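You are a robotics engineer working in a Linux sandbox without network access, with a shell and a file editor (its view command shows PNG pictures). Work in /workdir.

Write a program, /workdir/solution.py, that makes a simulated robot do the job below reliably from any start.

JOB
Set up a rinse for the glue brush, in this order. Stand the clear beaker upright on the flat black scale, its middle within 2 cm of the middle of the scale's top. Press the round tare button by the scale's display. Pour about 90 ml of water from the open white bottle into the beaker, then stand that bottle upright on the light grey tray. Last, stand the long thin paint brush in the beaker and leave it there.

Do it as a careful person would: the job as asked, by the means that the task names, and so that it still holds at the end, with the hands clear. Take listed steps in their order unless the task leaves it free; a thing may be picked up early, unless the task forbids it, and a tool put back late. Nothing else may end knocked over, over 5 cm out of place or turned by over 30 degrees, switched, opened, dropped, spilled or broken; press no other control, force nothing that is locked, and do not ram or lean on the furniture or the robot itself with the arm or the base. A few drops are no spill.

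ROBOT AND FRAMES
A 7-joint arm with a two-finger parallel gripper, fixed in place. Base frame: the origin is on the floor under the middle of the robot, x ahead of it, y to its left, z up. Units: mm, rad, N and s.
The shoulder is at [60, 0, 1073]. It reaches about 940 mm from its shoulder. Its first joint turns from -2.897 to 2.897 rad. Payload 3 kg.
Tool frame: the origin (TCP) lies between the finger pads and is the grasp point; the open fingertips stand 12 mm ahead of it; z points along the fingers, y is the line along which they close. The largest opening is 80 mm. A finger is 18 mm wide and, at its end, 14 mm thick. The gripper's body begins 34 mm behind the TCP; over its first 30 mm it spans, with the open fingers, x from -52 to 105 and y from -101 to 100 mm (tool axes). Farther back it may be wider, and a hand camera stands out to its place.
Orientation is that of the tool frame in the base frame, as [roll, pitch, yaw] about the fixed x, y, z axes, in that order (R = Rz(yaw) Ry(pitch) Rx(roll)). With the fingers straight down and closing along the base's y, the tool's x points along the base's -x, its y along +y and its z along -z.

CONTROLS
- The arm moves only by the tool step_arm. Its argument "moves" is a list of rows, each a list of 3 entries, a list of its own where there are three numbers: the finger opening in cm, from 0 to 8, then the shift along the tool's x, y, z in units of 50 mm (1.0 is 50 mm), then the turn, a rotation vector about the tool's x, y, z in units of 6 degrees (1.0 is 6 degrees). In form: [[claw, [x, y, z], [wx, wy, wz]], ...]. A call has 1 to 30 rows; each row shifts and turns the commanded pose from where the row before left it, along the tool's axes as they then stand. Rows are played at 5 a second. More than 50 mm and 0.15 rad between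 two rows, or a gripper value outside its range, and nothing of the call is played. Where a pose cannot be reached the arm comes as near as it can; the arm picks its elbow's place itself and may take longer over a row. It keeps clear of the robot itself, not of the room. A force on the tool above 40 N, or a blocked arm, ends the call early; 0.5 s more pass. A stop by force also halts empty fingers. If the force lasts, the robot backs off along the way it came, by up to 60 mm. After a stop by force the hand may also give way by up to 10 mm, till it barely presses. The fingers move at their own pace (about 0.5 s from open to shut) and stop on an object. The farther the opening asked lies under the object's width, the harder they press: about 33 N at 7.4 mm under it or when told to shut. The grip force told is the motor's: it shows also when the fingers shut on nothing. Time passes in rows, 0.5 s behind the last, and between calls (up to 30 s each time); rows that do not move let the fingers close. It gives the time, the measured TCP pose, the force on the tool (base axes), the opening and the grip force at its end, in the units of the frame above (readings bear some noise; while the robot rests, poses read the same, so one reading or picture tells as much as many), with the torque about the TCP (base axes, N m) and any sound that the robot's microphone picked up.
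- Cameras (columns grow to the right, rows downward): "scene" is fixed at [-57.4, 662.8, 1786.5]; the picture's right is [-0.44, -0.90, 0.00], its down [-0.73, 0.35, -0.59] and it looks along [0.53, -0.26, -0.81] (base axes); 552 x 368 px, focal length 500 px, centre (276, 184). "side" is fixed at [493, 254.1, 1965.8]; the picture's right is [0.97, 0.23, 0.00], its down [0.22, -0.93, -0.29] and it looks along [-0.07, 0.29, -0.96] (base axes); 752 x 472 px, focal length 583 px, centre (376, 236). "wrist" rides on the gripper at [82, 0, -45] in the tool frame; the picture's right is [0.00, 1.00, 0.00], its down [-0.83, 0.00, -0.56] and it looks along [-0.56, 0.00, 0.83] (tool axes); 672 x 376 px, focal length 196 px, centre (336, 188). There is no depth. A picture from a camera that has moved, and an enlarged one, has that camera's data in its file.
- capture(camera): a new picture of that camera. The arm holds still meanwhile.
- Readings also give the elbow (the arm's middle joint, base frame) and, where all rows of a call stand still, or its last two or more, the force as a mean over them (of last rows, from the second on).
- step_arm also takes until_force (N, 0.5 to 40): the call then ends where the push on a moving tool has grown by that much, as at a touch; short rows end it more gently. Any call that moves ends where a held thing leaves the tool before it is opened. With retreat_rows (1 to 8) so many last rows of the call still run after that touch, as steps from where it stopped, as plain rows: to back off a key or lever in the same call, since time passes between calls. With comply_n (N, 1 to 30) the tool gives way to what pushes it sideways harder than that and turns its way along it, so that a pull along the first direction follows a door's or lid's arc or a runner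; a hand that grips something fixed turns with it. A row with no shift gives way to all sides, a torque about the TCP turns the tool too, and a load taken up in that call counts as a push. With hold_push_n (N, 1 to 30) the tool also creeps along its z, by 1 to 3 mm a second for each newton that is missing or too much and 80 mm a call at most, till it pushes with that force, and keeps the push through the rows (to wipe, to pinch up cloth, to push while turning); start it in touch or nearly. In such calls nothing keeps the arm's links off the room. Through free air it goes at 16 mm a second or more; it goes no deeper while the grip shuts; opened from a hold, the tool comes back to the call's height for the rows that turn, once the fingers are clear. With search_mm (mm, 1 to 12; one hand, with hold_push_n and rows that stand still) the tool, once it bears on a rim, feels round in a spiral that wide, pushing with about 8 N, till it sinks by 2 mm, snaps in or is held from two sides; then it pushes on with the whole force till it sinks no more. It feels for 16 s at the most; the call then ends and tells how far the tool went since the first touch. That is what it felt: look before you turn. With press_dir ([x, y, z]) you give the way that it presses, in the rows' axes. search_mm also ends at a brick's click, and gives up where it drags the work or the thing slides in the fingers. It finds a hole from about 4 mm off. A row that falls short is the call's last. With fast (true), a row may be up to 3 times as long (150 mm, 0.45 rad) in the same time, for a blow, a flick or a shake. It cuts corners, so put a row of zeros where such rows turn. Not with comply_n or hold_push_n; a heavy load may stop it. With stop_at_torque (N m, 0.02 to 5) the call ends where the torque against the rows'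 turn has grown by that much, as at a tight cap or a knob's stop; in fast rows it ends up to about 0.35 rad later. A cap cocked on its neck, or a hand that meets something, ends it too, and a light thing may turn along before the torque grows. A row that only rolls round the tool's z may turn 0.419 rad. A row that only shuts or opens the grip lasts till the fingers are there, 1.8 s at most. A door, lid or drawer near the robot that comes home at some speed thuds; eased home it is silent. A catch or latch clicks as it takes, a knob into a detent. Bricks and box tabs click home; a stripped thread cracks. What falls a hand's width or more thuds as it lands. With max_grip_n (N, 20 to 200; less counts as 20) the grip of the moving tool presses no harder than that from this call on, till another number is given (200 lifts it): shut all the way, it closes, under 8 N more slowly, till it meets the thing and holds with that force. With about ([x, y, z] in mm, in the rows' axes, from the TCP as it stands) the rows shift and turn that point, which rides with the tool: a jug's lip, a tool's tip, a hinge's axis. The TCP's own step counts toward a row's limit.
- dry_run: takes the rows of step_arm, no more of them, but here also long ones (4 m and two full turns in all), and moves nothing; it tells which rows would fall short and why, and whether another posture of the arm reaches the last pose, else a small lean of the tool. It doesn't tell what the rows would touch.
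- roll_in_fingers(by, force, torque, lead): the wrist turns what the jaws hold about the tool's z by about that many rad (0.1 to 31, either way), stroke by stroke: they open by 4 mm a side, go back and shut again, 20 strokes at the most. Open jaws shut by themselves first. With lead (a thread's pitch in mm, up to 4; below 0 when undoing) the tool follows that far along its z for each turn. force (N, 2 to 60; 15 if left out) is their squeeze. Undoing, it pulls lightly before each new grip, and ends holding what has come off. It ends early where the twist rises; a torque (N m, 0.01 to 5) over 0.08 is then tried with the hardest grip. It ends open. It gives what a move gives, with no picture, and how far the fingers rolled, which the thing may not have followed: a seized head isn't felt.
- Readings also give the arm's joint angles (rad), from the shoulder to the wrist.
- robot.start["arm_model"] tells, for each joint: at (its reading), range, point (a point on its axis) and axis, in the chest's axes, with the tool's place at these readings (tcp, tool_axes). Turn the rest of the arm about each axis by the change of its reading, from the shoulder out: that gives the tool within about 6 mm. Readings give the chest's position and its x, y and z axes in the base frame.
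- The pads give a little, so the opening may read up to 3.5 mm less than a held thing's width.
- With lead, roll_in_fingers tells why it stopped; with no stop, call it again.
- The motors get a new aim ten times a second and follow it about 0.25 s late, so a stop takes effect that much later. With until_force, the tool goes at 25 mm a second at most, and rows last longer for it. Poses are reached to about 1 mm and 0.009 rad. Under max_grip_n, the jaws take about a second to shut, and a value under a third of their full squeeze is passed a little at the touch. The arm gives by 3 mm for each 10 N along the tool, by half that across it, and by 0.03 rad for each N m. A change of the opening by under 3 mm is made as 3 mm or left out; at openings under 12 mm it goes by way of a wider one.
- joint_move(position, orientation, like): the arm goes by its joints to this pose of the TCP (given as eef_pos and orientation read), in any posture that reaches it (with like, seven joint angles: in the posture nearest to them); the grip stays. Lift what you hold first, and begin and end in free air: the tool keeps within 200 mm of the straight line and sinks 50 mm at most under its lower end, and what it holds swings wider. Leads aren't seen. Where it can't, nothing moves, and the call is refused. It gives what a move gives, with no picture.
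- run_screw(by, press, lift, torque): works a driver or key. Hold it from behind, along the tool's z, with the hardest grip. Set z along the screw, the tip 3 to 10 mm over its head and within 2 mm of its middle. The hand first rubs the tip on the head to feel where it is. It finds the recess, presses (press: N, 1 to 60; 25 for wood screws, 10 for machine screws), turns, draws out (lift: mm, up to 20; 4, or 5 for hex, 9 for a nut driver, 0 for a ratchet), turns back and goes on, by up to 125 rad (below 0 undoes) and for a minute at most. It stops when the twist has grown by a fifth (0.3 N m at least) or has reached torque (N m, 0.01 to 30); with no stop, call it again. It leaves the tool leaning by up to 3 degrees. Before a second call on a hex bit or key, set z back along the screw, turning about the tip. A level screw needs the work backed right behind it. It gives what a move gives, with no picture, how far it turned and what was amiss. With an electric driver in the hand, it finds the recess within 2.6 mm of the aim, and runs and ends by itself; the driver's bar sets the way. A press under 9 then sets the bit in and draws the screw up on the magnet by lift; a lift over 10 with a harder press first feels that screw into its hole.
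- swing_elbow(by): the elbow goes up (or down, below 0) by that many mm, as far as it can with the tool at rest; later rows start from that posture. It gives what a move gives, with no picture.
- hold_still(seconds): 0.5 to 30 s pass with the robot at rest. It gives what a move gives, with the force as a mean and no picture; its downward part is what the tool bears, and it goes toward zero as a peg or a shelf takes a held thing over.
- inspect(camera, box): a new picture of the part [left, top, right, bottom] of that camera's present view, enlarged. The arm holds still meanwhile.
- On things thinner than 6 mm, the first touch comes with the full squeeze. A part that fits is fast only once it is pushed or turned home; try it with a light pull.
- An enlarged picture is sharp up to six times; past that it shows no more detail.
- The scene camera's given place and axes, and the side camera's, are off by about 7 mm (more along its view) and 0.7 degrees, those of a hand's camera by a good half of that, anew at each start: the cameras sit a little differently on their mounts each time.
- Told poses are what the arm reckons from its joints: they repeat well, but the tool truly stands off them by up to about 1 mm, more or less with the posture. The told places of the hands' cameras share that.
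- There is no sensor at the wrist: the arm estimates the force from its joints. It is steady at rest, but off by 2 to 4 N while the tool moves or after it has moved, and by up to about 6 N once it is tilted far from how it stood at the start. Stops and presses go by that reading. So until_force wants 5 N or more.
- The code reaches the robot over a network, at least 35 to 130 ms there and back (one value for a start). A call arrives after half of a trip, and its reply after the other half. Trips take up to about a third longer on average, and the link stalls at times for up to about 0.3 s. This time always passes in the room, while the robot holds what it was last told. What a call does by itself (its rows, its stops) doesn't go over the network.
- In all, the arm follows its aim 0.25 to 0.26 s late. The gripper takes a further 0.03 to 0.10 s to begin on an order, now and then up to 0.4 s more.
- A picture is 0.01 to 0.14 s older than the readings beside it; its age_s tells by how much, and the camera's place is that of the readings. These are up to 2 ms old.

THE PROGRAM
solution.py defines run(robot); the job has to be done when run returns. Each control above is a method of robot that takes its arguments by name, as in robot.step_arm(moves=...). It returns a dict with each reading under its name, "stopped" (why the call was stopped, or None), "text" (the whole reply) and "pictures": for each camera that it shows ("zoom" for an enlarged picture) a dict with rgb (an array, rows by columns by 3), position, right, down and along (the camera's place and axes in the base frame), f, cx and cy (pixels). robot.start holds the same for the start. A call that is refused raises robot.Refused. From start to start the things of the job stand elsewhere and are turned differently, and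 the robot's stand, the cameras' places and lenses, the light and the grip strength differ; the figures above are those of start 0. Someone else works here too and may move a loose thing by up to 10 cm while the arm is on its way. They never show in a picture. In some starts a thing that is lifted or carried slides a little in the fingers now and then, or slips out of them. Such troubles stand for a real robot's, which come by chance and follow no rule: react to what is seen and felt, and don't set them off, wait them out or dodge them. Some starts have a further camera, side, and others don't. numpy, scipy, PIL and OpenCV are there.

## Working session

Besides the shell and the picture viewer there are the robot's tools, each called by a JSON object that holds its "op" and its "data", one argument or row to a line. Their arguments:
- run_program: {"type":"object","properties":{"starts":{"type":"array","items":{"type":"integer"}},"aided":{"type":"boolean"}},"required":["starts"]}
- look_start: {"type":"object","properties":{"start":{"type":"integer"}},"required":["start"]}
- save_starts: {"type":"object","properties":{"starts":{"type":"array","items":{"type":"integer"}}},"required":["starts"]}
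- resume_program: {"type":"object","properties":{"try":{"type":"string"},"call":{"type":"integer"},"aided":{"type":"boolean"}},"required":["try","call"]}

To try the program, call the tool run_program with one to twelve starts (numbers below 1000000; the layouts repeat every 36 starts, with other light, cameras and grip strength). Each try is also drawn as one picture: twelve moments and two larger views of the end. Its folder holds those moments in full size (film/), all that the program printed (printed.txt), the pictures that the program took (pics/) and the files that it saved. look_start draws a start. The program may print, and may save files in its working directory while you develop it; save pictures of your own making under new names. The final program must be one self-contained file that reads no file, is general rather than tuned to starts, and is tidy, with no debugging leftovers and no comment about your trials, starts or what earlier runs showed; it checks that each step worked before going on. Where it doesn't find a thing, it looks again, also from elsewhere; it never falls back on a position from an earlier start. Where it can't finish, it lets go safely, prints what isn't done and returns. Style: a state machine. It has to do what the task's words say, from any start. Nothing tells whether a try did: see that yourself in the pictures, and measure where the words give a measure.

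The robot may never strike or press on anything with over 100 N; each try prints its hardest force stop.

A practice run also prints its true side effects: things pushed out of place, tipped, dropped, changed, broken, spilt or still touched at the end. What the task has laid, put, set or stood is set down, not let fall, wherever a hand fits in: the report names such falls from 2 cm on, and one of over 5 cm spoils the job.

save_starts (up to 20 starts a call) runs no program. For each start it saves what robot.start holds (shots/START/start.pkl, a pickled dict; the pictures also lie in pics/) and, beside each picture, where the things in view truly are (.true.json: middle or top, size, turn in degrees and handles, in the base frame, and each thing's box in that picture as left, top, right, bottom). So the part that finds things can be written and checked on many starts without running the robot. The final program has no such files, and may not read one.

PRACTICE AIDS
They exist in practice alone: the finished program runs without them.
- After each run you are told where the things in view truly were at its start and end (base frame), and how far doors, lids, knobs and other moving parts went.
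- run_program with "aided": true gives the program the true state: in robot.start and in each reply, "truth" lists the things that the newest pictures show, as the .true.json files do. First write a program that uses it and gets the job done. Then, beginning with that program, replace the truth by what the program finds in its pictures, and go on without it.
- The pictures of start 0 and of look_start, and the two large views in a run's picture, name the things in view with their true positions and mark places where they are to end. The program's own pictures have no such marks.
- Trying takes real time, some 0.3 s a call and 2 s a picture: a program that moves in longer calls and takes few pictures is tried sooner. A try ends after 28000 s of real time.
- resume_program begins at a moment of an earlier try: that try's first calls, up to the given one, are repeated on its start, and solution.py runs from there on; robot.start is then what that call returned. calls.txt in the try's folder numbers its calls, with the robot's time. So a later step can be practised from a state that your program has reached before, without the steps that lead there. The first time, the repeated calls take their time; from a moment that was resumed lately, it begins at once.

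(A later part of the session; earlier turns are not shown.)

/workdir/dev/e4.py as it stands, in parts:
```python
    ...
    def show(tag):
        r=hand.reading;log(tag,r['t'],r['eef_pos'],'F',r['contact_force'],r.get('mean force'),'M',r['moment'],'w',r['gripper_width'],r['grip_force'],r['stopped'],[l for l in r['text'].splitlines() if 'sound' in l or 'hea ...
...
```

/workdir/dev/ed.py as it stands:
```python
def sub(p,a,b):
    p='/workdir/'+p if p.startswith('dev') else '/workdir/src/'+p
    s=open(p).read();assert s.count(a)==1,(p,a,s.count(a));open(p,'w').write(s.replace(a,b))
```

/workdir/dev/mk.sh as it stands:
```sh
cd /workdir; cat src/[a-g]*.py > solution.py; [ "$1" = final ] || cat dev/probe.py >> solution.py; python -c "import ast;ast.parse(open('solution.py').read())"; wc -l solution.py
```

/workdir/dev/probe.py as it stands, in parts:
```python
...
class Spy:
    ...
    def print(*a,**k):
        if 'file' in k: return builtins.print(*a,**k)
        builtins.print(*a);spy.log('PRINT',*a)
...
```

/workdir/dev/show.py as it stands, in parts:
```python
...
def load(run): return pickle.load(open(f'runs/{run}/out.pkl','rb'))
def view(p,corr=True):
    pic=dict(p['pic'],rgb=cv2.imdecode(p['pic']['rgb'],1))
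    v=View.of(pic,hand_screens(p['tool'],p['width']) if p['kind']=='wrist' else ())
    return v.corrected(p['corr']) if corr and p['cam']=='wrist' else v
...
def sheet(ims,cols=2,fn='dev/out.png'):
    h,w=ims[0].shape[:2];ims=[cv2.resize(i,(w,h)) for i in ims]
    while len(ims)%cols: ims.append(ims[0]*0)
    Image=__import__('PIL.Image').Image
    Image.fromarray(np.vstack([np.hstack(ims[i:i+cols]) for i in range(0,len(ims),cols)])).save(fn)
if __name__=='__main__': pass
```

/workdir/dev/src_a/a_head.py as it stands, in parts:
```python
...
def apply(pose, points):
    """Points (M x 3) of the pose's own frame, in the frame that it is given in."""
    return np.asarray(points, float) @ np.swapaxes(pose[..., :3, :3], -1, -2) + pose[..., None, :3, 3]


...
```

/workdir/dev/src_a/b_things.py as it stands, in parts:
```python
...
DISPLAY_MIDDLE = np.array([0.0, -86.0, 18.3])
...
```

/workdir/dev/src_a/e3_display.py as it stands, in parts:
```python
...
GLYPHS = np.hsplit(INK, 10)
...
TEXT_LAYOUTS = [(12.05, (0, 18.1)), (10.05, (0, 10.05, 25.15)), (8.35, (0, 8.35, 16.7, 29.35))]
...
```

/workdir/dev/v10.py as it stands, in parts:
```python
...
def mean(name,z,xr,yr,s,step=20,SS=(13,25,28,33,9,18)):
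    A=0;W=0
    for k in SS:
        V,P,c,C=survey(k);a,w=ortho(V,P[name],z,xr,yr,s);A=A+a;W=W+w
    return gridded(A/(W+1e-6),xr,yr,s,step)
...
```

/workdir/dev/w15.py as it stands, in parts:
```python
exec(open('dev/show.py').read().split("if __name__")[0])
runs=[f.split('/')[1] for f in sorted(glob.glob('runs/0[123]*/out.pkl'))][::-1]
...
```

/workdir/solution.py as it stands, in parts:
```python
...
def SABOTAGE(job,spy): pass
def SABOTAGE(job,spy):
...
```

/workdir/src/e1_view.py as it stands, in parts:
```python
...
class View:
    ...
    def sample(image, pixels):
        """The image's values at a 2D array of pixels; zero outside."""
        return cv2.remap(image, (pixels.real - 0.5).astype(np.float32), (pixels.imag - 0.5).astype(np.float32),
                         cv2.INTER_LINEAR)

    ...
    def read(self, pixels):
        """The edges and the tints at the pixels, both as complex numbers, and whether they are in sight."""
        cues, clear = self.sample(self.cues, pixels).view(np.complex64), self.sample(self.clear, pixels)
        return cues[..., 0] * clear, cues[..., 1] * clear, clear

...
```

```bash
cd /workdir; for s in 552472 25 10; do echo == $s; grep -v "  watch\|  grams\|  find" runs/031_start$s/log.txt | cut -c1-210 | sed -n '/STATE pour/,$p'; python -c "
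import pickle;c=pickle.load(open('runs/031_start$s/calls.pkl','rb'));t=c[-1]['T']['bottle'];print(t['centre'],t['tilt'])"; done
```

```text
== 552472
[89 148s] STATE pour cpu 46
[168 196s] SABOTAGE swivel
[172 203s] PRINT pour: the bottle has swivelled in the fingers
[172 203s] STATE recover cpu 52
[181 214s] STOP step_arm stopped in row 27: the force on the tool changed by as much as was asked; the commanded pose now lies on the r [498.7, 464.3, 985.7] [1.0, -1.8, 1.0] 58.2
[193 229s]   locate  scale 0.63 True
[193 229s]   locate  bottle 0.53 True
[193 229s]   locate  beaker 0.31/0.32 True
[193 229s]   errs beaker [-0.4 -0.1] scale [-0.4 -0.1] -0.7 bottle [-0.  -0.7] tray [ 0.1 -0.6] 0.1 brush [-0.2 -0.3] -0.4 corr [-0.   2.9  0.3]
[193 229s] STATE take_bottle cpu 55
[203 251s] STATE pour cpu 63
[298 306s] PRINT pour: the scale isn't where it was
[298 306s] STATE recover cpu 71
[307 317s] STOP step_arm stopped in row 27: the force on the tool changed by as much as was asked; the commanded pose now lies on the r [655.4, 186.1, 984.9] [-2.5, 1.3, -0.5] 58.5
[319 333s]   locate  scale 0.69 True
[319 333s]   locate  bottle 0.56 True
[319 333s]   locate  beaker 0.47 True
[328 345s]   locate  scale 0.70 True
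[328 345s]   locate  bottle 0.57 True
[328 345s]   locate  beaker 0.50 True
[328 345s]   errs beaker [-0.4 -0.1] scale [-0.4 -0.1] -0.7 bottle [-0.4  0.4] tray [ 0.1 -0.6] 0.1 brush [-0.2 -0.3] -0.4 corr [-0.   2.9  0.3]
[328 345s] STATE take_bottle cpu 73
[338 363s] STATE pour cpu 78
[432 420s] PRINT poured 93.0 g
[432 420s] STATE place_bottle cpu 85
[432 420s] SABOTAGE rim
[472 453s] STOP step_arm stopped in row 24: the force on the tool changed by as much as was asked; the commanded pose now lies on the r [138.7, 606.3, 996.7] [-0.2, -1.5, 1.7] 58.8
[474 456s] TRUTH MOVED bottle [140.0, 610.0, 984.0] 137.0 -> [160.0, 607.0, 981.0] 127.0 tilt 14
[485 469s]   locate  tray 0.32/0.34 True
[485 469s]   locate  bottle 0.31/0.51 True
[485 469s]   locate  brush 0.33 True
[485 469s] STATE take_bottle cpu 91
[495 486s] STATE place_bottle cpu 94
[502 495s] STOP step_arm stopped in row 26: the force on the tool changed by as much as was asked; the commanded pose now lies on the r [167.8, 608.6, 990.9] [-2.5, 0.6, 0.8] 59.0
[515 512s]   locate  tray 0.34 True
[515 512s]   locate  bottle 0.52 True
[515 512s]   locate  brush 0.33 True
[515 512s] STATE take_brush cpu 95
[525 527s] STATE place_brush cpu 99
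[567 560s] STATE check cpu 102
[577 573s]   locate  tray 0.34 True
[577 573s]   locate  bottle 0.52 True
[586 585s]   locate  scale 0.68 True
[586 585s]   locate  beaker 0.44 True
[586 585s]   locate  brush 0.18/0.22 True
[586 585s] PRINT all done
[586 585s]   errs beaker [-0.4 -0.1] scale [-0.4 -0.1] -0.7 bottle [2.1 2.4] tray [ 0.1 -0.6] 1.1 brush [-1.6  0.7] 1.3 corr [-0.   2.9  0.3]
[586 585s] END cpu 105
[164.0, 609.0, 980.0] 2
== 25
[72 129s] STATE pour cpu 48
[146 175s] SABOTAGE swivel
[150 183s] PRINT pour: the bottle has swivelled in the fingers
[150 183s] STATE recover cpu 56
[159 195s] STOP step_arm stopped in row 27: the force on the tool changed by as much as was asked; the commanded pose now lies on the r [629.8, -30.2, 985.0] [-0.6, -3.7, 3.4] 59.4
[171 211s]   locate  scale 0.65 True
[171 211s]   locate  bottle 0.59 True
[171 211s]   locate  beaker 0.36 True
[171 211s]   errs beaker [-1.8 -0.4] scale [-0.8 -1.4] -0.7 bottle [ 1.7 -0.5] tray [-1.5 -0.6] 0.4 brush [0.2 0.9] -0.9 corr [-0.7  3.7  2.7]
[171 211s] STATE take_bottle cpu 58
[181 229s] STATE pour cpu 63
[272 290s] PRINT poured 89.4 g
[272 290s] STATE place_bottle cpu 72
[272 290s] SABOTAGE rim
[304 319s] STOP step_arm stopped in row 22: the force on the tool changed by as much as was asked; the commanded pose now lies on the r [483.3, 379.3, 995.4] [1.2, -0.2, 3.1] 59.4
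[306 322s] TRUTH MOVED bottle [482.0, 376.0, 982.0] -148.0 -> [477.0, 371.0, 980.0] -139.0 tilt 6
[317 337s]   locate  tray 0.37 True
[317 337s]   locate  bottle 0.61 True
[317 337s]   locate  brush 0.32 True
[317 337s] STATE take_bottle cpu 78
[327 353s] STATE place_bottle cpu 82
[334 363s] STOP step_arm stopped in row 24: the force on the tool changed by as much as was asked; the commanded pose now lies on the r [476.0, 357.6, 992.8] [0.9, 0.2, 2.5] 58.7
[347 378s]   locate  tray 0.37 True
[347 378s]   locate  bottle 0.59 True
[347 378s]   locate  brush 0.33 True
[347 378s] STATE take_brush cpu 83
[357 397s] STATE place_brush cpu 89
[409 439s] STATE check cpu 94
[419 453s]   locate  tray 0.38 True
[419 453s]   locate  bottle 0.57 True
[428 464s]   locate  scale 0.71 True
[428 464s]   locate  beaker 0.47 True
[428 464s]   locate  brush 0.24/0.25 True
[428 464s] PRINT all done
[428 464s]   errs beaker [-1.8 -0.4] scale [-0.8 -1.4] -0.7 bottle [-1.5  0.4] tray [-1.5 -0.6] 0.4 brush [ 0.8 -0.2] -1.0 corr [-0.7  3.7  2.7]
[428 464s] END cpu 97
[475.0, 361.0, 981.0] 0
== 10
[68 126s] STATE pour cpu 45
[159 184s] SABOTAGE swivel
[163 192s] PRINT pour: the bottle has swivelled in the fingers
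[163 192s] STATE recover cpu 54
[178 208s] STOP step_arm stopped in row 27: the force on the tool changed by as much as was asked; the commanded pose now lies on the r [469.5, 194.0, 985.3] [0.2, -1.7, 0.2] 59.5
[190 224s]   locate  bottle 0.54 True
[190 224s]   errs beaker [0.9 0.1] scale [-0.1 -0.9] 0.1 bottle [-0.   1.2] tray [-0.6 -0.2] -0.4 brush [-2.9  2.1] -0.3 corr [ 1.4 -1.8 -4.4]
[190 224s] STATE take_bottle cpu 57
[200 242s] STATE pour cpu 62
[260 283s]   FOLLOWED bottle [4.3 0.5 2.3] [ 0. -3.  0.] err [-0.7  0.6 -0.6] tilt 87.1/90
[307 310s] PRINT poured 90.5 g
[307 310s] STATE place_bottle cpu 72
[307 310s] SABOTAGE rim
[309 312s]   FOLLOWED bottle [-8.4  1.5 -1.1] [ 0.4  3.5 -0. ] err [-0.3 -2.5  1.7] tilt 3.4/2
[339 340s] STOP step_arm stopped in row 24: the force on the tool changed by as much as was asked; the commanded pose now lies on the r [301.8, 442.8, 995.2] [-0.6, -1.9, 0.1] 58.3
[341 343s] TRUTH MOVED bottle [300.0, 441.0, 985.0] 89.0 -> [304.0, 435.0, 983.0] 89.0 tilt 9
[352 358s]   locate  tray 0.26/0.29 True
[352 358s]   locate  bottle 0.50 True
[352 358s] STATE take_bottle cpu 78
[362 374s] STATE place_bottle cpu 83
[364 376s]   FOLLOWED bottle [-10.4  -6.1   3.9] [-3.4  4.1  0.1] err [ 5.4 -0.3 -0.2] tilt 8.4/9
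[366 377s]   FOLLOWED bottle [7.7 4.5 0.7] [ 2.  -3.4 -0. ] err [ 1.2 -1.3  0.9] tilt 3.9/4
[369 384s] STOP step_arm stopped in row 23: the force on the tool changed by as much as was asked; the commanded pose now lies on the r [307.2, 408.8, 988.2] [-0.7, -2.8, -0.1] 58.0
[382 400s]   locate  tray 0.27/0.33 True
[382 400s]   locate  bottle 0.53 True
[382 400s] STATE take_brush cpu 85
[392 419s] STATE place_brush cpu 90
[448 463s] TRUTH MOVED beaker [691.0, 244.0, 956.0] 70.0 -> [694.0, 239.0, 956.0] 70.0 tilt 0
[450 466s] STATE check cpu 96
[460 478s]   locate  tray 0.28/0.33 True
[460 478s]   locate  bottle 0.51 True
[469 490s]   locate  scale 0.66 True
[469 490s]   locate  beaker 0.37 True
[469 490s]   locate  brush 0.20/0.22 True
[469 490s] PRINT all done
[469 490s]   errs beaker [-1.9 -0.4] scale [-0.1 -0.9] 0.1 bottle [ 0.4 -0.2] tray [-0.6 -0.2] -0.4 brush [-1.2  2.1] 2.0 corr [ 1.4 -1.8 -4.4]
[469 490s] END cpu 99
[304.0, 409.0, 981.0] 1
```

```bash
cd /workdir; grep "grams\|STATE\|PRINT" runs/031_start552472/log.txt | sed -n '/STATE pour/,/place_bottle/p' | awk '{printf "%s %s %s %s %s | ", $1,$3,$4,$5,$6} END {print ""}'; grep -n "" runs/031_start10/log.txt | sed -n '/place_brush/,/STATE check/p' | cut -c1-170
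```

```text
[89 STATE pour cpu 46 | [113 grams 0.0 scene 62.5 | [117 grams 0.0 scene 65.0 | [121 grams 0.0 scene 67.5 | [125 grams 0.0 scene 70.0 | [129 grams 0.0 scene 72.5 | [133 grams 0.0 scene 75.0 | [137 grams 0.0 scene 77.5 | [141 grams 0.0 scene 80.0 | [146 grams None scene 82.5 | [148 grams 6.2 scene 65.0 | [153 grams None scene 84.5 | [156 grams None scene 65.0 | [159 grams 22.2 side 50.0 | [164 grams 34.8 scene 86.5 | [168 grams 50.6 scene 88.2 | [172 PRINT pour: the bottle | [172 STATE recover cpu 52 | [193 STATE take_bottle cpu 55 | [203 STATE pour cpu 63 | [229 grams 68.4 wrist 81.5 | [233 grams 68.4 wrist 82.1 | [237 grams 68.4 wrist 82.8 | [241 grams 68.4 wrist 83.5 | [245 grams 68.4 wrist 84.2 | [251 grams None wrist 84.8 | [254 grams 68.4 scene 65.0 | [259 grams 68.6 wrist 85.5 | [263 grams 68.6 wrist 86.2 | [267 grams 68.6 wrist 86.8 | [271 grams 68.6 wrist 87.5 | [275 grams 68.6 wrist 88.2 | [281 grams None wrist 88.9 | [285 grams None wrist 65.0 | [289 grams None wrist 50.0 | [293 grams None wrist 25.0 | [297 grams None wrist 0.0 | [298 PRINT pour: the scale | [298 STATE recover cpu 71 | [328 STATE take_bottle cpu 73 | [338 STATE pour cpu 78 | [356 grams 70.1 wrist 81.5 | [360 grams 70.1 wrist 82.1 | [364 grams 70.1 wrist 82.8 | [368 grams 70.1 wrist 83.4 | [372 grams 70.1 wrist 84.0 | [376 grams 70.1 wrist 84.6 | [380 grams 70.1 wrist 85.3 | [384 grams 70.1 wrist 85.9 | [388 grams 70.1 wrist 86.5 | [392 grams 70.1 wrist 87.1 | [396 grams 70.1 wrist 87.7 | [400 grams 70.1 wrist 88.4 | [404 grams 71.0 wrist 89.0 | [408 grams 75.4 wrist 89.6 | [412 grams 78.8 wrist 90.0 | [416 grams 82.0 wrist 90.4 | [419 grams 83.2 wrist 90.7 | [422 grams 85.1 wrist 91.0 | [425 grams 87.6 wrist 91.3 | [428 grams 90.4 wrist 91.6 | [431 grams 93.0 wrist 60.0 | [432 PRINT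 poured 93.0 g | [432 STATE place_bottle cpu 85 | 
156:[392 419s] STATE place_brush cpu 90
157:[394 421s]   watch  | beaker [0.9 0.1]
158:[396 422s]   watch  | beaker [0.9 0.1]
159:[398 424s]   watch  | beaker [0.9 0.1]
160:[400 425s]   watch  | beaker [0.9 0.1]
161:[402 426s]   watch  | beaker [0.9 0.1]
162:[404 428s]   watch  | beaker [0.9 0.1]
163:[406 429s]   watch  tray 0.45 | beaker [0.9 0.1]
164:[408 431s]   watch  tray 0.35 bottle 0.20 | beaker [0.9 0.1]
165:[410 432s]   watch  tray 0.31 bottle 0.38 | beaker [0.9 0.1]
166:[412 434s]   watch  bottle 0.48 | beaker [0.9 0.1]
167:[414 435s]   watch  bottle 0.46 | beaker [0.9 0.1]
168:[416 436s]   watch  tray 0.39 bottle 0.41 | beaker [0.9 0.1]
169:[418 438s]   watch  tray 0.34 bottle 0.38 | beaker [0.9 0.1]
170:[420 439s]   watch  tray 0.34 bottle 0.34 | beaker [0.9 0.1]
171:[422 441s]   watch  tray 0.37 | beaker [0.9 0.1]
172:[424 442s]   watch  tray 0.36 beaker 0.24/0.23 | beaker [0.9 0.1]
173:[426 444s]   watch  scale 0.61 tray 0.38 beaker 0.15/0.16 | beaker [0.9 0.1]
174:[428 446s]   watch  scale 0.64 beaker 0.38 | beaker [0.9 0.1]
175:[430 447s]   watch  scale 0.68 beaker 0.31/0.31 | beaker [0.9 0.1]
176:[448 463s] TRUTH MOVED beaker [691.0, 244.0, 956.0] 70.0 -> [694.0, 239.0, 956.0] 70.0 tilt 0
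177:[450 466s] STATE check cpu 96
```

```bash
cd /workdir; cat > dev/w16.py <<'EOF'
exec(open('dev/show.py').read().split("if __name__")[0])
run=sys.argv[1];lo,hi=map(int,sys.argv[2:4])
def rd(view, scale):
    out=[]
    for width, starts in TEXT_LAYOUTS:
        cell = width / 20
        x, y = np.meshgrid(np.arange(-55, 55, cell), np.arange(35, -35, -cell))
        pixels = view.pixels(apply(scale, DISPLAY_MIDDLE + np.dstack([x, y, 0 * x])))
        ink = cv2.GaussianBlur(-view.sample(view.rgb[..., 1].astype(np.float32), pixels), None, 0.8)
        glyphs = [cv2.GaussianBlur(cv2.resize(glyph, (20, 28)), None, 0.8) for glyph in GLYPHS]
        matches = np.array([cv2.dilate(cv2.matchTemplate(ink, glyph, cv2.TM_CCOEFF_NORMED), np.ones((3, 3))) for glyph in glyphs])
        columns = np.round(np.array(starts) / cell).astype(int)
        span = matches.shape[2] - columns[-1]
        slots = np.array([matches[:, :, column:column + span] for column in columns]).reshape(len(columns), 10, -1)
        slots = slots[:, :, slots.max(1).mean(0).argmax()]
        second, best = np.sort(slots)[:, -2:].T
        out.append((round(float(best.min()),2), round(float((best - second)[:-1].min()),3), int("".join(map(str, slots.argmax(1)))) / 10, np.round(best*100).astype(int).tolist()))
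    return max(out)
ims=[]
for p in load(run):
    if p['kind']=='zoom' and lo<=p['n']<=hi:
        v=view(p);r=rd(v,p['places']['scale']);print(p['n'],p['cam'],r)
        im=cv2.resize(v.rgb,(330,200));cv2.putText(im,f"{p['n']} {p['cam']}",(3,15),0,0.5,(255,255,0),1);ims.append(im)
sheet(ims,5)
EOF
python dev/w16.py 031_start552472 275 297
```

```text
275 wrist (0.89, 0.133, 68.6, [91, 94, 89])
279 wrist (0.64, 0.166, 69.6, [93, 92, 64])
280 scene (0.39, 0.076, 141.7, [52, 47, 77, 39])
281 side (0.35, 0.266, 7.7, [35, 63])
283 wrist (0.4, 0.057, 2.4, [40, 66])
284 scene (0.71, 0.137, 70.1, [92, 87, 71])
285 side (0.47, 0.128, 7.7, [57, 47])
287 wrist (0.43, 0.229, 444.6, [47, 47, 48, 43])
288 scene (0.69, 0.151, 70.1, [93, 87, 69])
289 side (0.48, 0.247, 7.7, [61, 48])
291 wrist (0.33, 0.139, 1.7, [57, 33])
292 scene (0.66, 0.149, 70.1, [94, 86, 66])
293 side (0.55, 0.234, 1.1, [67, 55])
295 wrist (0.43, 0.245, 4.7, [43, 55])
296 scene (0.49, 0.06, 41.4, [52, 49, 50])
297 side (0.47, 0.204, 7.2, [47, 50])
```

View /workdir/dev/out.png

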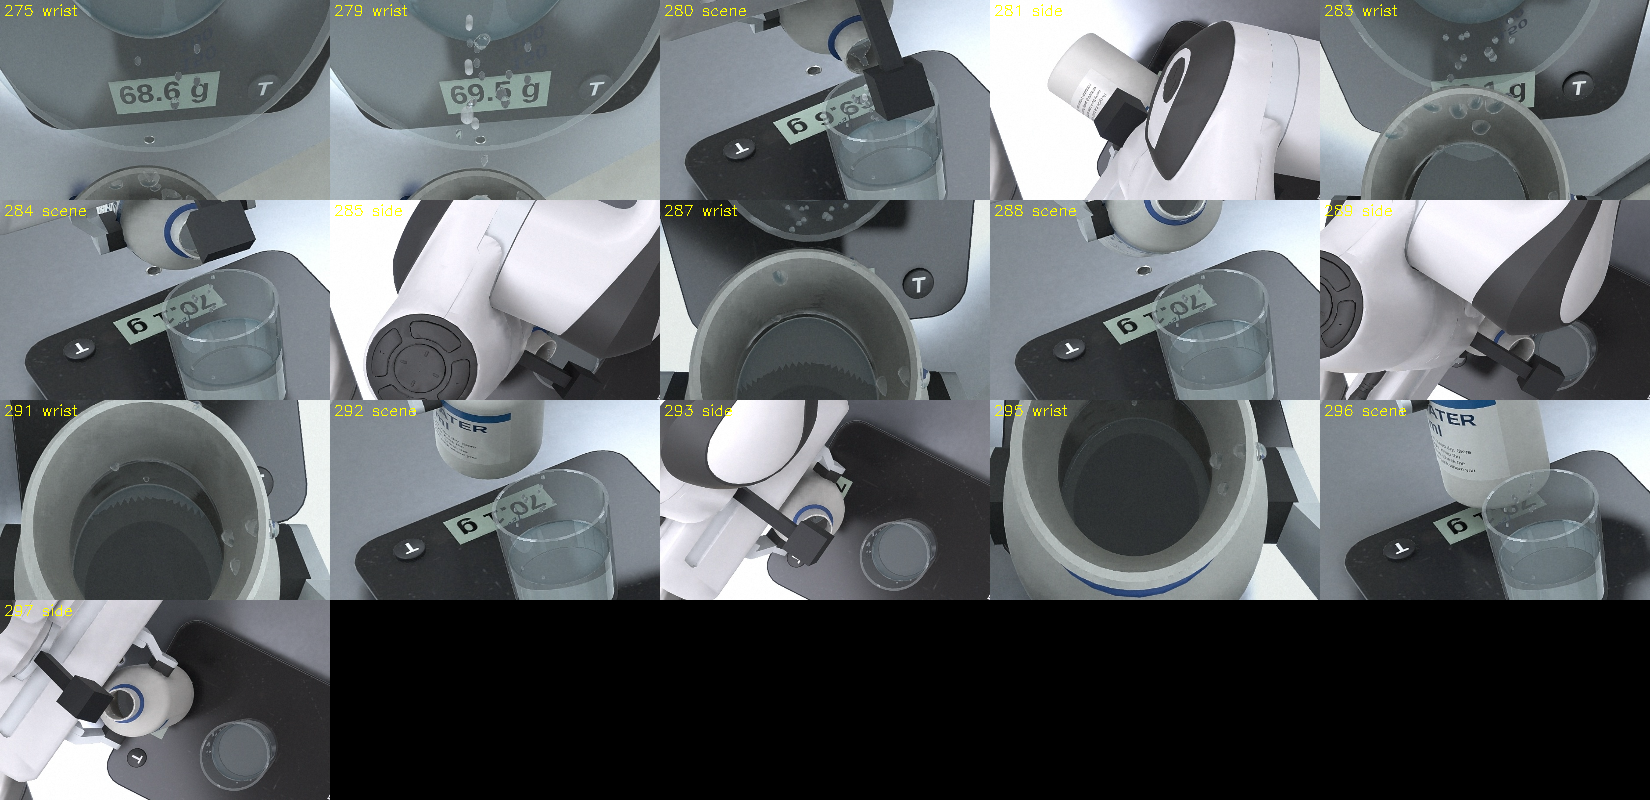

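```bash
cd /workdir; cat > dev/w17.py <<'EOF'
exec(open('dev/show.py').read().split("if __name__")[0])
def rd(view, scale):
    out=[]
    for width, starts in TEXT_LAYOUTS:
        cell = width / 20
        x, y = np.meshgrid(np.arange(-55, 55, cell), np.arange(35, -35, -cell))
        pixels = view.pixels(apply(scale, DISPLAY_MIDDLE + np.dstack([x, y, 0 * x])))
        ink = cv2.GaussianBlur(-view.sample(view.rgb[..., 1].astype(np.float32), pixels), None, 0.8)
        glyphs = [cv2.GaussianBlur(cv2.resize(glyph, (20, 28)), None, 0.8) for glyph in GLYPHS]
        matches = np.array([cv2.dilate(cv2.matchTemplate(ink, glyph, cv2.TM_CCOEFF_NORMED), np.ones((3, 3))) for glyph in glyphs])
        columns = np.round(np.array(starts) / cell).astype(int)
        span = matches.shape[2] - columns[-1]
        slots = np.array([matches[:, :, column:column + span] for column in columns]).reshape(len(columns), 10, -1)
        slots = slots[:, :, slots.max(1).mean(0).argmax()]
        second, best = np.sort(slots)[:, -2:].T
        out.append((best,second,int("".join(map(str, slots.argmax(1)))) / 10))
    return out
runs=[f.split('/')[1] for f in sorted(glob.glob('runs/0[123]*/out.pkl'))][::-1]
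R=[]
for run in runs[int(sys.argv[1])::2]:
  try:
    for p in load(run):
        if p['kind']=='zoom' and 'scale' in p['places']:
            R.append((run,p['n'],p['cam'],p['state'],rd(view(p),p['places']['scale'])))
  except Exception as e: pass
pickle.dump(R,open(f'/tmp/rd{sys.argv[1]}.pkl','wb'));print(len(R))
EOF
(OMP_NUM_THREADS=1 python dev/w17.py 0 &  OMP_NUM_THREADS=1 python dev/w17.py 1; wait)
cat > /tmp/an.py <<'EOF'
import pickle,numpy as np,itertools
R=pickle.load(open('/tmp/rd0.pkl','rb'))+pickle.load(open('/tmp/rd1.pkl','rb'))
def dec(o,bonus):
    m,l,g=max((min(b[:-1].min(),b[-1]+bonus),(b-s)[:-1].min(),g) for b,s,g in o)
    return (g if m>0.8 and l>0.02 else None),m
for run,G in itertools.groupby(R,key=lambda r:r[0]):
    G=list(G);old=[dec(r[4],0)[0] for r in G]
    for i,r in enumerate(G):
        for bonus in (0.25,):
            g,m=dec(r[4],bonus)
            if g!=old[i]:
                pv=[x for x in old[:i] if x is not None][-1:];nx=[x for x in old[i+1:] if x is not None][:1]
                b=[b for b,s,gg in r[4] if gg==g]
                print(run,r[1],r[2],r[3],old[i],'->',g,'between',pv,nx,np.round(b[0],2) if b else '')
print(sum(dec(r[4],0)[0] is None for r in R),len(R))
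EOF
python /tmp/an.py
```

```text
883
1031
031_start552472 145 scene pour None -> 5.6 between [0.0] [6.2] [0.93 0.78]
031_start552472 152 scene pour None -> 19.2 between [6.2] [22.2] [0.96 0.92 0.79]
031_start552472 155 scene pour None -> 22.2 between [6.2] [22.2] [0.95 0.95 0.79]
031_start552472 158 scene pour None -> 22.2 between [6.2] [22.2] [0.95 0.95 0.8 ]
031_start552472 249 wrist pour None -> 68.4 between [68.4] [68.4] [0.94 0.93 0.78]
031_start552472 279 wrist pour None -> 69.6 between [68.6] [70.1] [0.93 0.92 0.64]
031_start552472 284 scene pour None -> 70.1 between [68.6] [70.1] [0.92 0.87 0.71]
031_start552472 288 scene pour None -> 70.1 between [68.6] [70.1] [0.93 0.87 0.69]
031_start552472 292 scene pour None -> 70.1 between [68.6] [70.1] [0.94 0.86 0.66]
031_start10 150 wrist pour None -> 17.5 between [4.9] [17.9] [0.96 0.91 0.76]
031_start10 224 scene pour None -> 7.1 between [50.7] [67.3] [0.89 0.63]
031_start10 302 wrist pour None -> 90.5 between [88.9] [90.5] [0.87 0.81 0.75]
030_start25 142 wrist pour None -> 22.2 between [8.0] [25.8] [0.94 0.86 0.56]
029_start552472 78 scene tare None -> 0.0 between [] [0.0] [0.94 0.78]
025_start71 175 wrist pour None -> 84.2 between [82.6] [86.8] [0.93 0.96 0.79]
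025_start71 176 scene pour None -> 84.5 between [82.6] [86.8] [0.93 0.93 0.69]
025_start71 182 wrist pour None -> 87.7 between [86.8] [88.8] [0.92 0.96 0.77]
025_start71 183 scene pour None -> 88.0 between [86.8] [88.8] [0.93 0.93 0.76]
025_start63 137 wrist pour None -> 0.0 between [0.0] [0.0] [0.86 0.78]
025_start53 160 wrist pour None -> 7.1 between [4.8] [19.6] [0.9  0.57]
024_start44 140 scene pour None -> 4.0 between [0.0] [5.9] [0.97 0.59]
022_start12 116 wrist pour None -> 0.0 between [0.0] [0.0] [0.89 0.79]
016_start1 90 side pour None -> 0.0 between [0.0] [0.0] [0.93 0.59]
016_start1 132 scene pour None -> 30.6 between [13.4] [35.1] [0.95 0.96 0.78]
015_start1 96 wrist pour None -> 0.0 between [0.0] [0.0] [0.95 0.75]
014_start1 101 wrist pour None -> 13.7 between [0.5] [13.7] [0.96 0.95 0.62]
031_start25 142 wrist pour None -> 49.0 between [27.9] [53.8] [0.82 0.88 0.59]
030_start552472 78 scene tare None -> 0.0 between [] [0.0] [0.92 0.8 ]
030_start552472 141 wrist pour None -> 0.0 between [0.0] [0.0] [0.85 0.8 ]
030_start552472 142 scene pour None -> 0.0 between [0.0] [0.0] [0.91 0.75]
030_start552472 307 scene pour None -> 90.2 between [88.8] [90.2] [0.87 0.86 0.74]
030_start552472 311 scene pour None -> 90.2 between [88.8] [90.2] [0.88 0.86 0.74]
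029_start25 142 wrist pour None -> 41.9 between [23.1] [46.7] [0.84 0.84 0.6 ]
024_start43 110 wrist pour None -> 0.0 between [0.0] [0.0] [0.91 0.8 ]
024_start43 149 wrist pour None -> 16.7 between [3.7] [20.3] [0.97 0.95 0.62]
024_start43 161 wrist pour None -> 48.4 between [33.0] [53.6] [0.98 0.91 0.58]
024_start43 173 wrist pour None -> 66.8 between [53.6] [66.8] [0.94 0.91 0.78]
024_start43 194 wrist pour None -> 84.5 between [82.3] [86.0] [0.96 0.94 0.72]
022_start23 155 wrist pour None -> 0.0 between [0.0] [0.0] [0.88 0.77]
022_start23 157 side pour None -> 0.6 between [0.0] [0.0] [0.92 0.7 ]
022_start23 173 side pour None -> 6.5 between [0.0] [7.0] [0.9  0.76]
022_start23 179 wrist pour None -> 7.0 between [7.0] [25.1] [0.87 0.56]
022_start23 181 side pour None -> 21.9 between [7.0] [25.1] [0.96 0.95 0.59]
022_start23 187 wrist pour None -> 7.0 between [25.1] [42.7] [0.82 0.62]
022_start23 189 side pour None -> 38.5 between [25.1] [42.7] [0.94 0.92 0.78]
022_start23 197 side pour None -> 53.0 between [42.7] [56.0] [0.92 0.94 0.77]
018_start27 167 wrist pour None -> 5.9 between [0.0] [7.9] [0.92 0.75]
018_start27 175 wrist pour None -> 19.5 between [7.9] [23.6] [0.96 0.88 0.77]
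016_start4 90 side pour None -> 0.0 between [0.0] [0.0] [0.94 0.74]
016_start4 119 wrist pour None -> 0.5 between [0.0] [0.5] [0.91 0.77]
016_start4 131 wrist pour None -> 33.2 between [15.6] [38.6] [0.94 0.93 0.8 ]
016_start4 147 wrist pour None -> 74.2 between [63.5] [77.8] [0.97 0.96 0.75]
016_start4 155 wrist pour None -> 84.3 between [77.8] [86.5] [0.94 0.96 0.78]
016_start4 157 side pour None -> 84.7 between [77.8] [86.5] [0.94 0.96 0.64]
016_start4 162 wrist pour None -> 88.2 between [86.5] [89.3] [0.91 0.91 0.79]
016_start4 164 side pour None -> 88.4 between [86.5] [89.3] [0.94 0.95 0.76]
015_start7 90 wrist pour None -> 0.0 between [0.0] [0.0] [0.93 0.74]
582 1914
```

```bash
cd /workdir; cat > /tmp/e3.py <<'EOF'
exec(open('dev/ed.py').read())
sub('e3_display.py', '''        second, best = np.sort(slots)[:, -2:].T
''', '''        second, best = np.sort(slots)[:, -2:].T
        best[-1] += 0.25 * (len(best) > 2)      # after two clear digits, the tenths may be partly hidden
''')
EOF
python /tmp/e3.py; sh dev/mk.sh final; python -m pyflakes solution.py 2>&1 | head; awk 'length>120' solution.py | head; python - <<'EOF'
import ast,re,collections
s=open('/workdir/solution.py').read();t=ast.parse(s)
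names=set()
for n in ast.walk(t):
    if isinstance(n,(ast.FunctionDef,ast.ClassDef)): names.add(n.name)
    if isinstance(n,ast.Assign):
        for x in n.targets:
            for y in ast.walk(x):
                if isinstance(y,ast.Name): names.add(y.id)
                if isinstance(y,ast.Attribute): names.add(y.attr)
    if isinstance(n,(ast.Import,ast.ImportFrom)):
        for a in n.names: names.add(a.asname or a.name)
c=collections.Counter(re.findall(r'\w+',s))
print([n for n in names if c[n]<2])
EOF
grep -n "#" solution.py | grep -v '^[0-9]*:[.+# ]*$' | cut -c1-150 | head -80
```

```text
1732 solution.py
python3.13: No module named pyflakes
['__getitem__', '__len__']
50:# ------------------------------------------------------------------ geometry
137:# ------------------------------------------------------- what the things are like
144:BENCH_FRONT, BENCH_END = -297.0, 664.0    # its edges, along its own y and x
148:# The opening that takes a thing, and its width between the fingers.
152:# The beaker on its side, seen from the spot under its middle.
155:# Upright prisms to keep clear of: x, y, half length, half width, rounding, top.
156:# The bench's frame lies under the stop button of its control panel.
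172:# Balls that stand for a thing while it is held: x, y, z, radius.
217:# ---------------------------------------------------------------- planning
297:    target: str = ""        # the thing that is handled: no obstacle at all
299:    touches: tuple = ()     # what the fingers and the carried thing may touch
346:    first: np.ndarray       # the joints at the first waypoint
347:    joints: np.ndarray      # and at the last
349:    grips: np.ndarray       # the carried thing's pose in the tool's frame
350:    gap: np.ndarray         # the least clearance on the way
421:# ------------------------------------------------------------------- moving
498:# ------------------------------------------------------------------ pictures
507:    screens: tuple = ()     # convex bodies that hide a part of it, as sets of points
508:    claimed: tuple = ()     # edges that belong to known things, as sets of points with their tangents
657:# ------------------------------------------------------------ finding things
659:SKIN_POINTS = 48    # round a turned body
700:    needed: float               # the score that a match must reach
701:    yaws: np.ndarray            # the turns that it can be told apart in
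702:    edges: list                 # in pieces that lie at about one height each
703:    skin: np.ndarray = None     # a turned body, whose outline depends on the view
704:    sides: tuple = ()           # that outline from straight above, if it is lying
705:    stripes: tuple = ()         # points, and the tint (brightness + warmth * 1j) by which they stand out along y
706:    neck: float = 0.0           # the height of a part that matches well even if the thing leans
730:BORE_ENDS = [ring(11.6, BOTTLE_HEIGHT, 2), ring(11.85, 128, 2)]     # inside the bottle's neck
736:    "bench": Shape(0.27, turns(360, 2),     # known by its control panel and its oven
880:# ------------------------------------------------------- reading the display
898:INK = np.float32([[".+#".index(sign) for sign in "".join(row.split())] for row in DIGITS.strip().splitlines()])
901:# The text shrinks to fit the display: a digit's width and where each digit begins. The last one counts tenths.
921:        best[-1] += 0.25 * (len(best) > 2)      # after two clear digits, the tenths may be partly hidden
927:# ------------------------------------------------------------------ looking
972:# ---------------------------------------------------------- ways to do each step
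980:LIP_HEIGHTS = [93, 88, 58, 32, 20, 21]      # over the beaker's rim, at these tilts
981:LIP_SHORT = [80, 45, 12, 7, 6, 4]           # of the beaker's middle; the stream arcs forward
982:BRUSH_LEANS = deg([18, 25])                 # going in, and as it is let go
1126:# ------------------------------------------------- knowing where things are
1138:        self.dropped = set()    # these may lie on anything
1140:        self.leeway = deg(2)    # how far a standing thing may lean
1263:# ---------------------------------------------------------- handling things
1442:        grip[1, 3] = 0      # the fingers have centred it
1499:# ------------------------------------------------------------------- the job
1501:# Looks over the bench: bearing from the middle of things, heading from inward and tilt, all in degrees.
1505:# The bottle's tilts in degrees: no water runs at the first, and the other two bound the pour.
1515:        self.grams = 0.0            # of water in the beaker
1517:        self.doubted = None         # the thing that the last trouble was about
1543:    # ---- states
1696:    # ---- pouring
```

```bash
cd /workdir; cp solution.py dev/final_b.py; rm -rf dev/src_b; cp -r src dev/src_b; grep -c "probe\|SABOTAGE\|pickle\|open(" solution.py; python - <<'EOF'
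import random
used={352902,157848,543484,822064,219655,69656,49291,386364,552472,353869,483621,199299}
lay={u%36 for u in used};out=[]
while len(out)<12:
    n=random.SystemRandom().randrange(1000,1000000)
    if n%36 not in lay: lay.add(n%36);out.append(n)
print(out,[n%36 for n in out])
EOF
```

```text
0
[256361, 510769, 984106, 338231, 440423, 875090, 90749, 585108, 376306, 722047, 828414, 204395] [5, 1, 10, 11, 35, 2, 29, 0, 34, 31, 18, 23]
```

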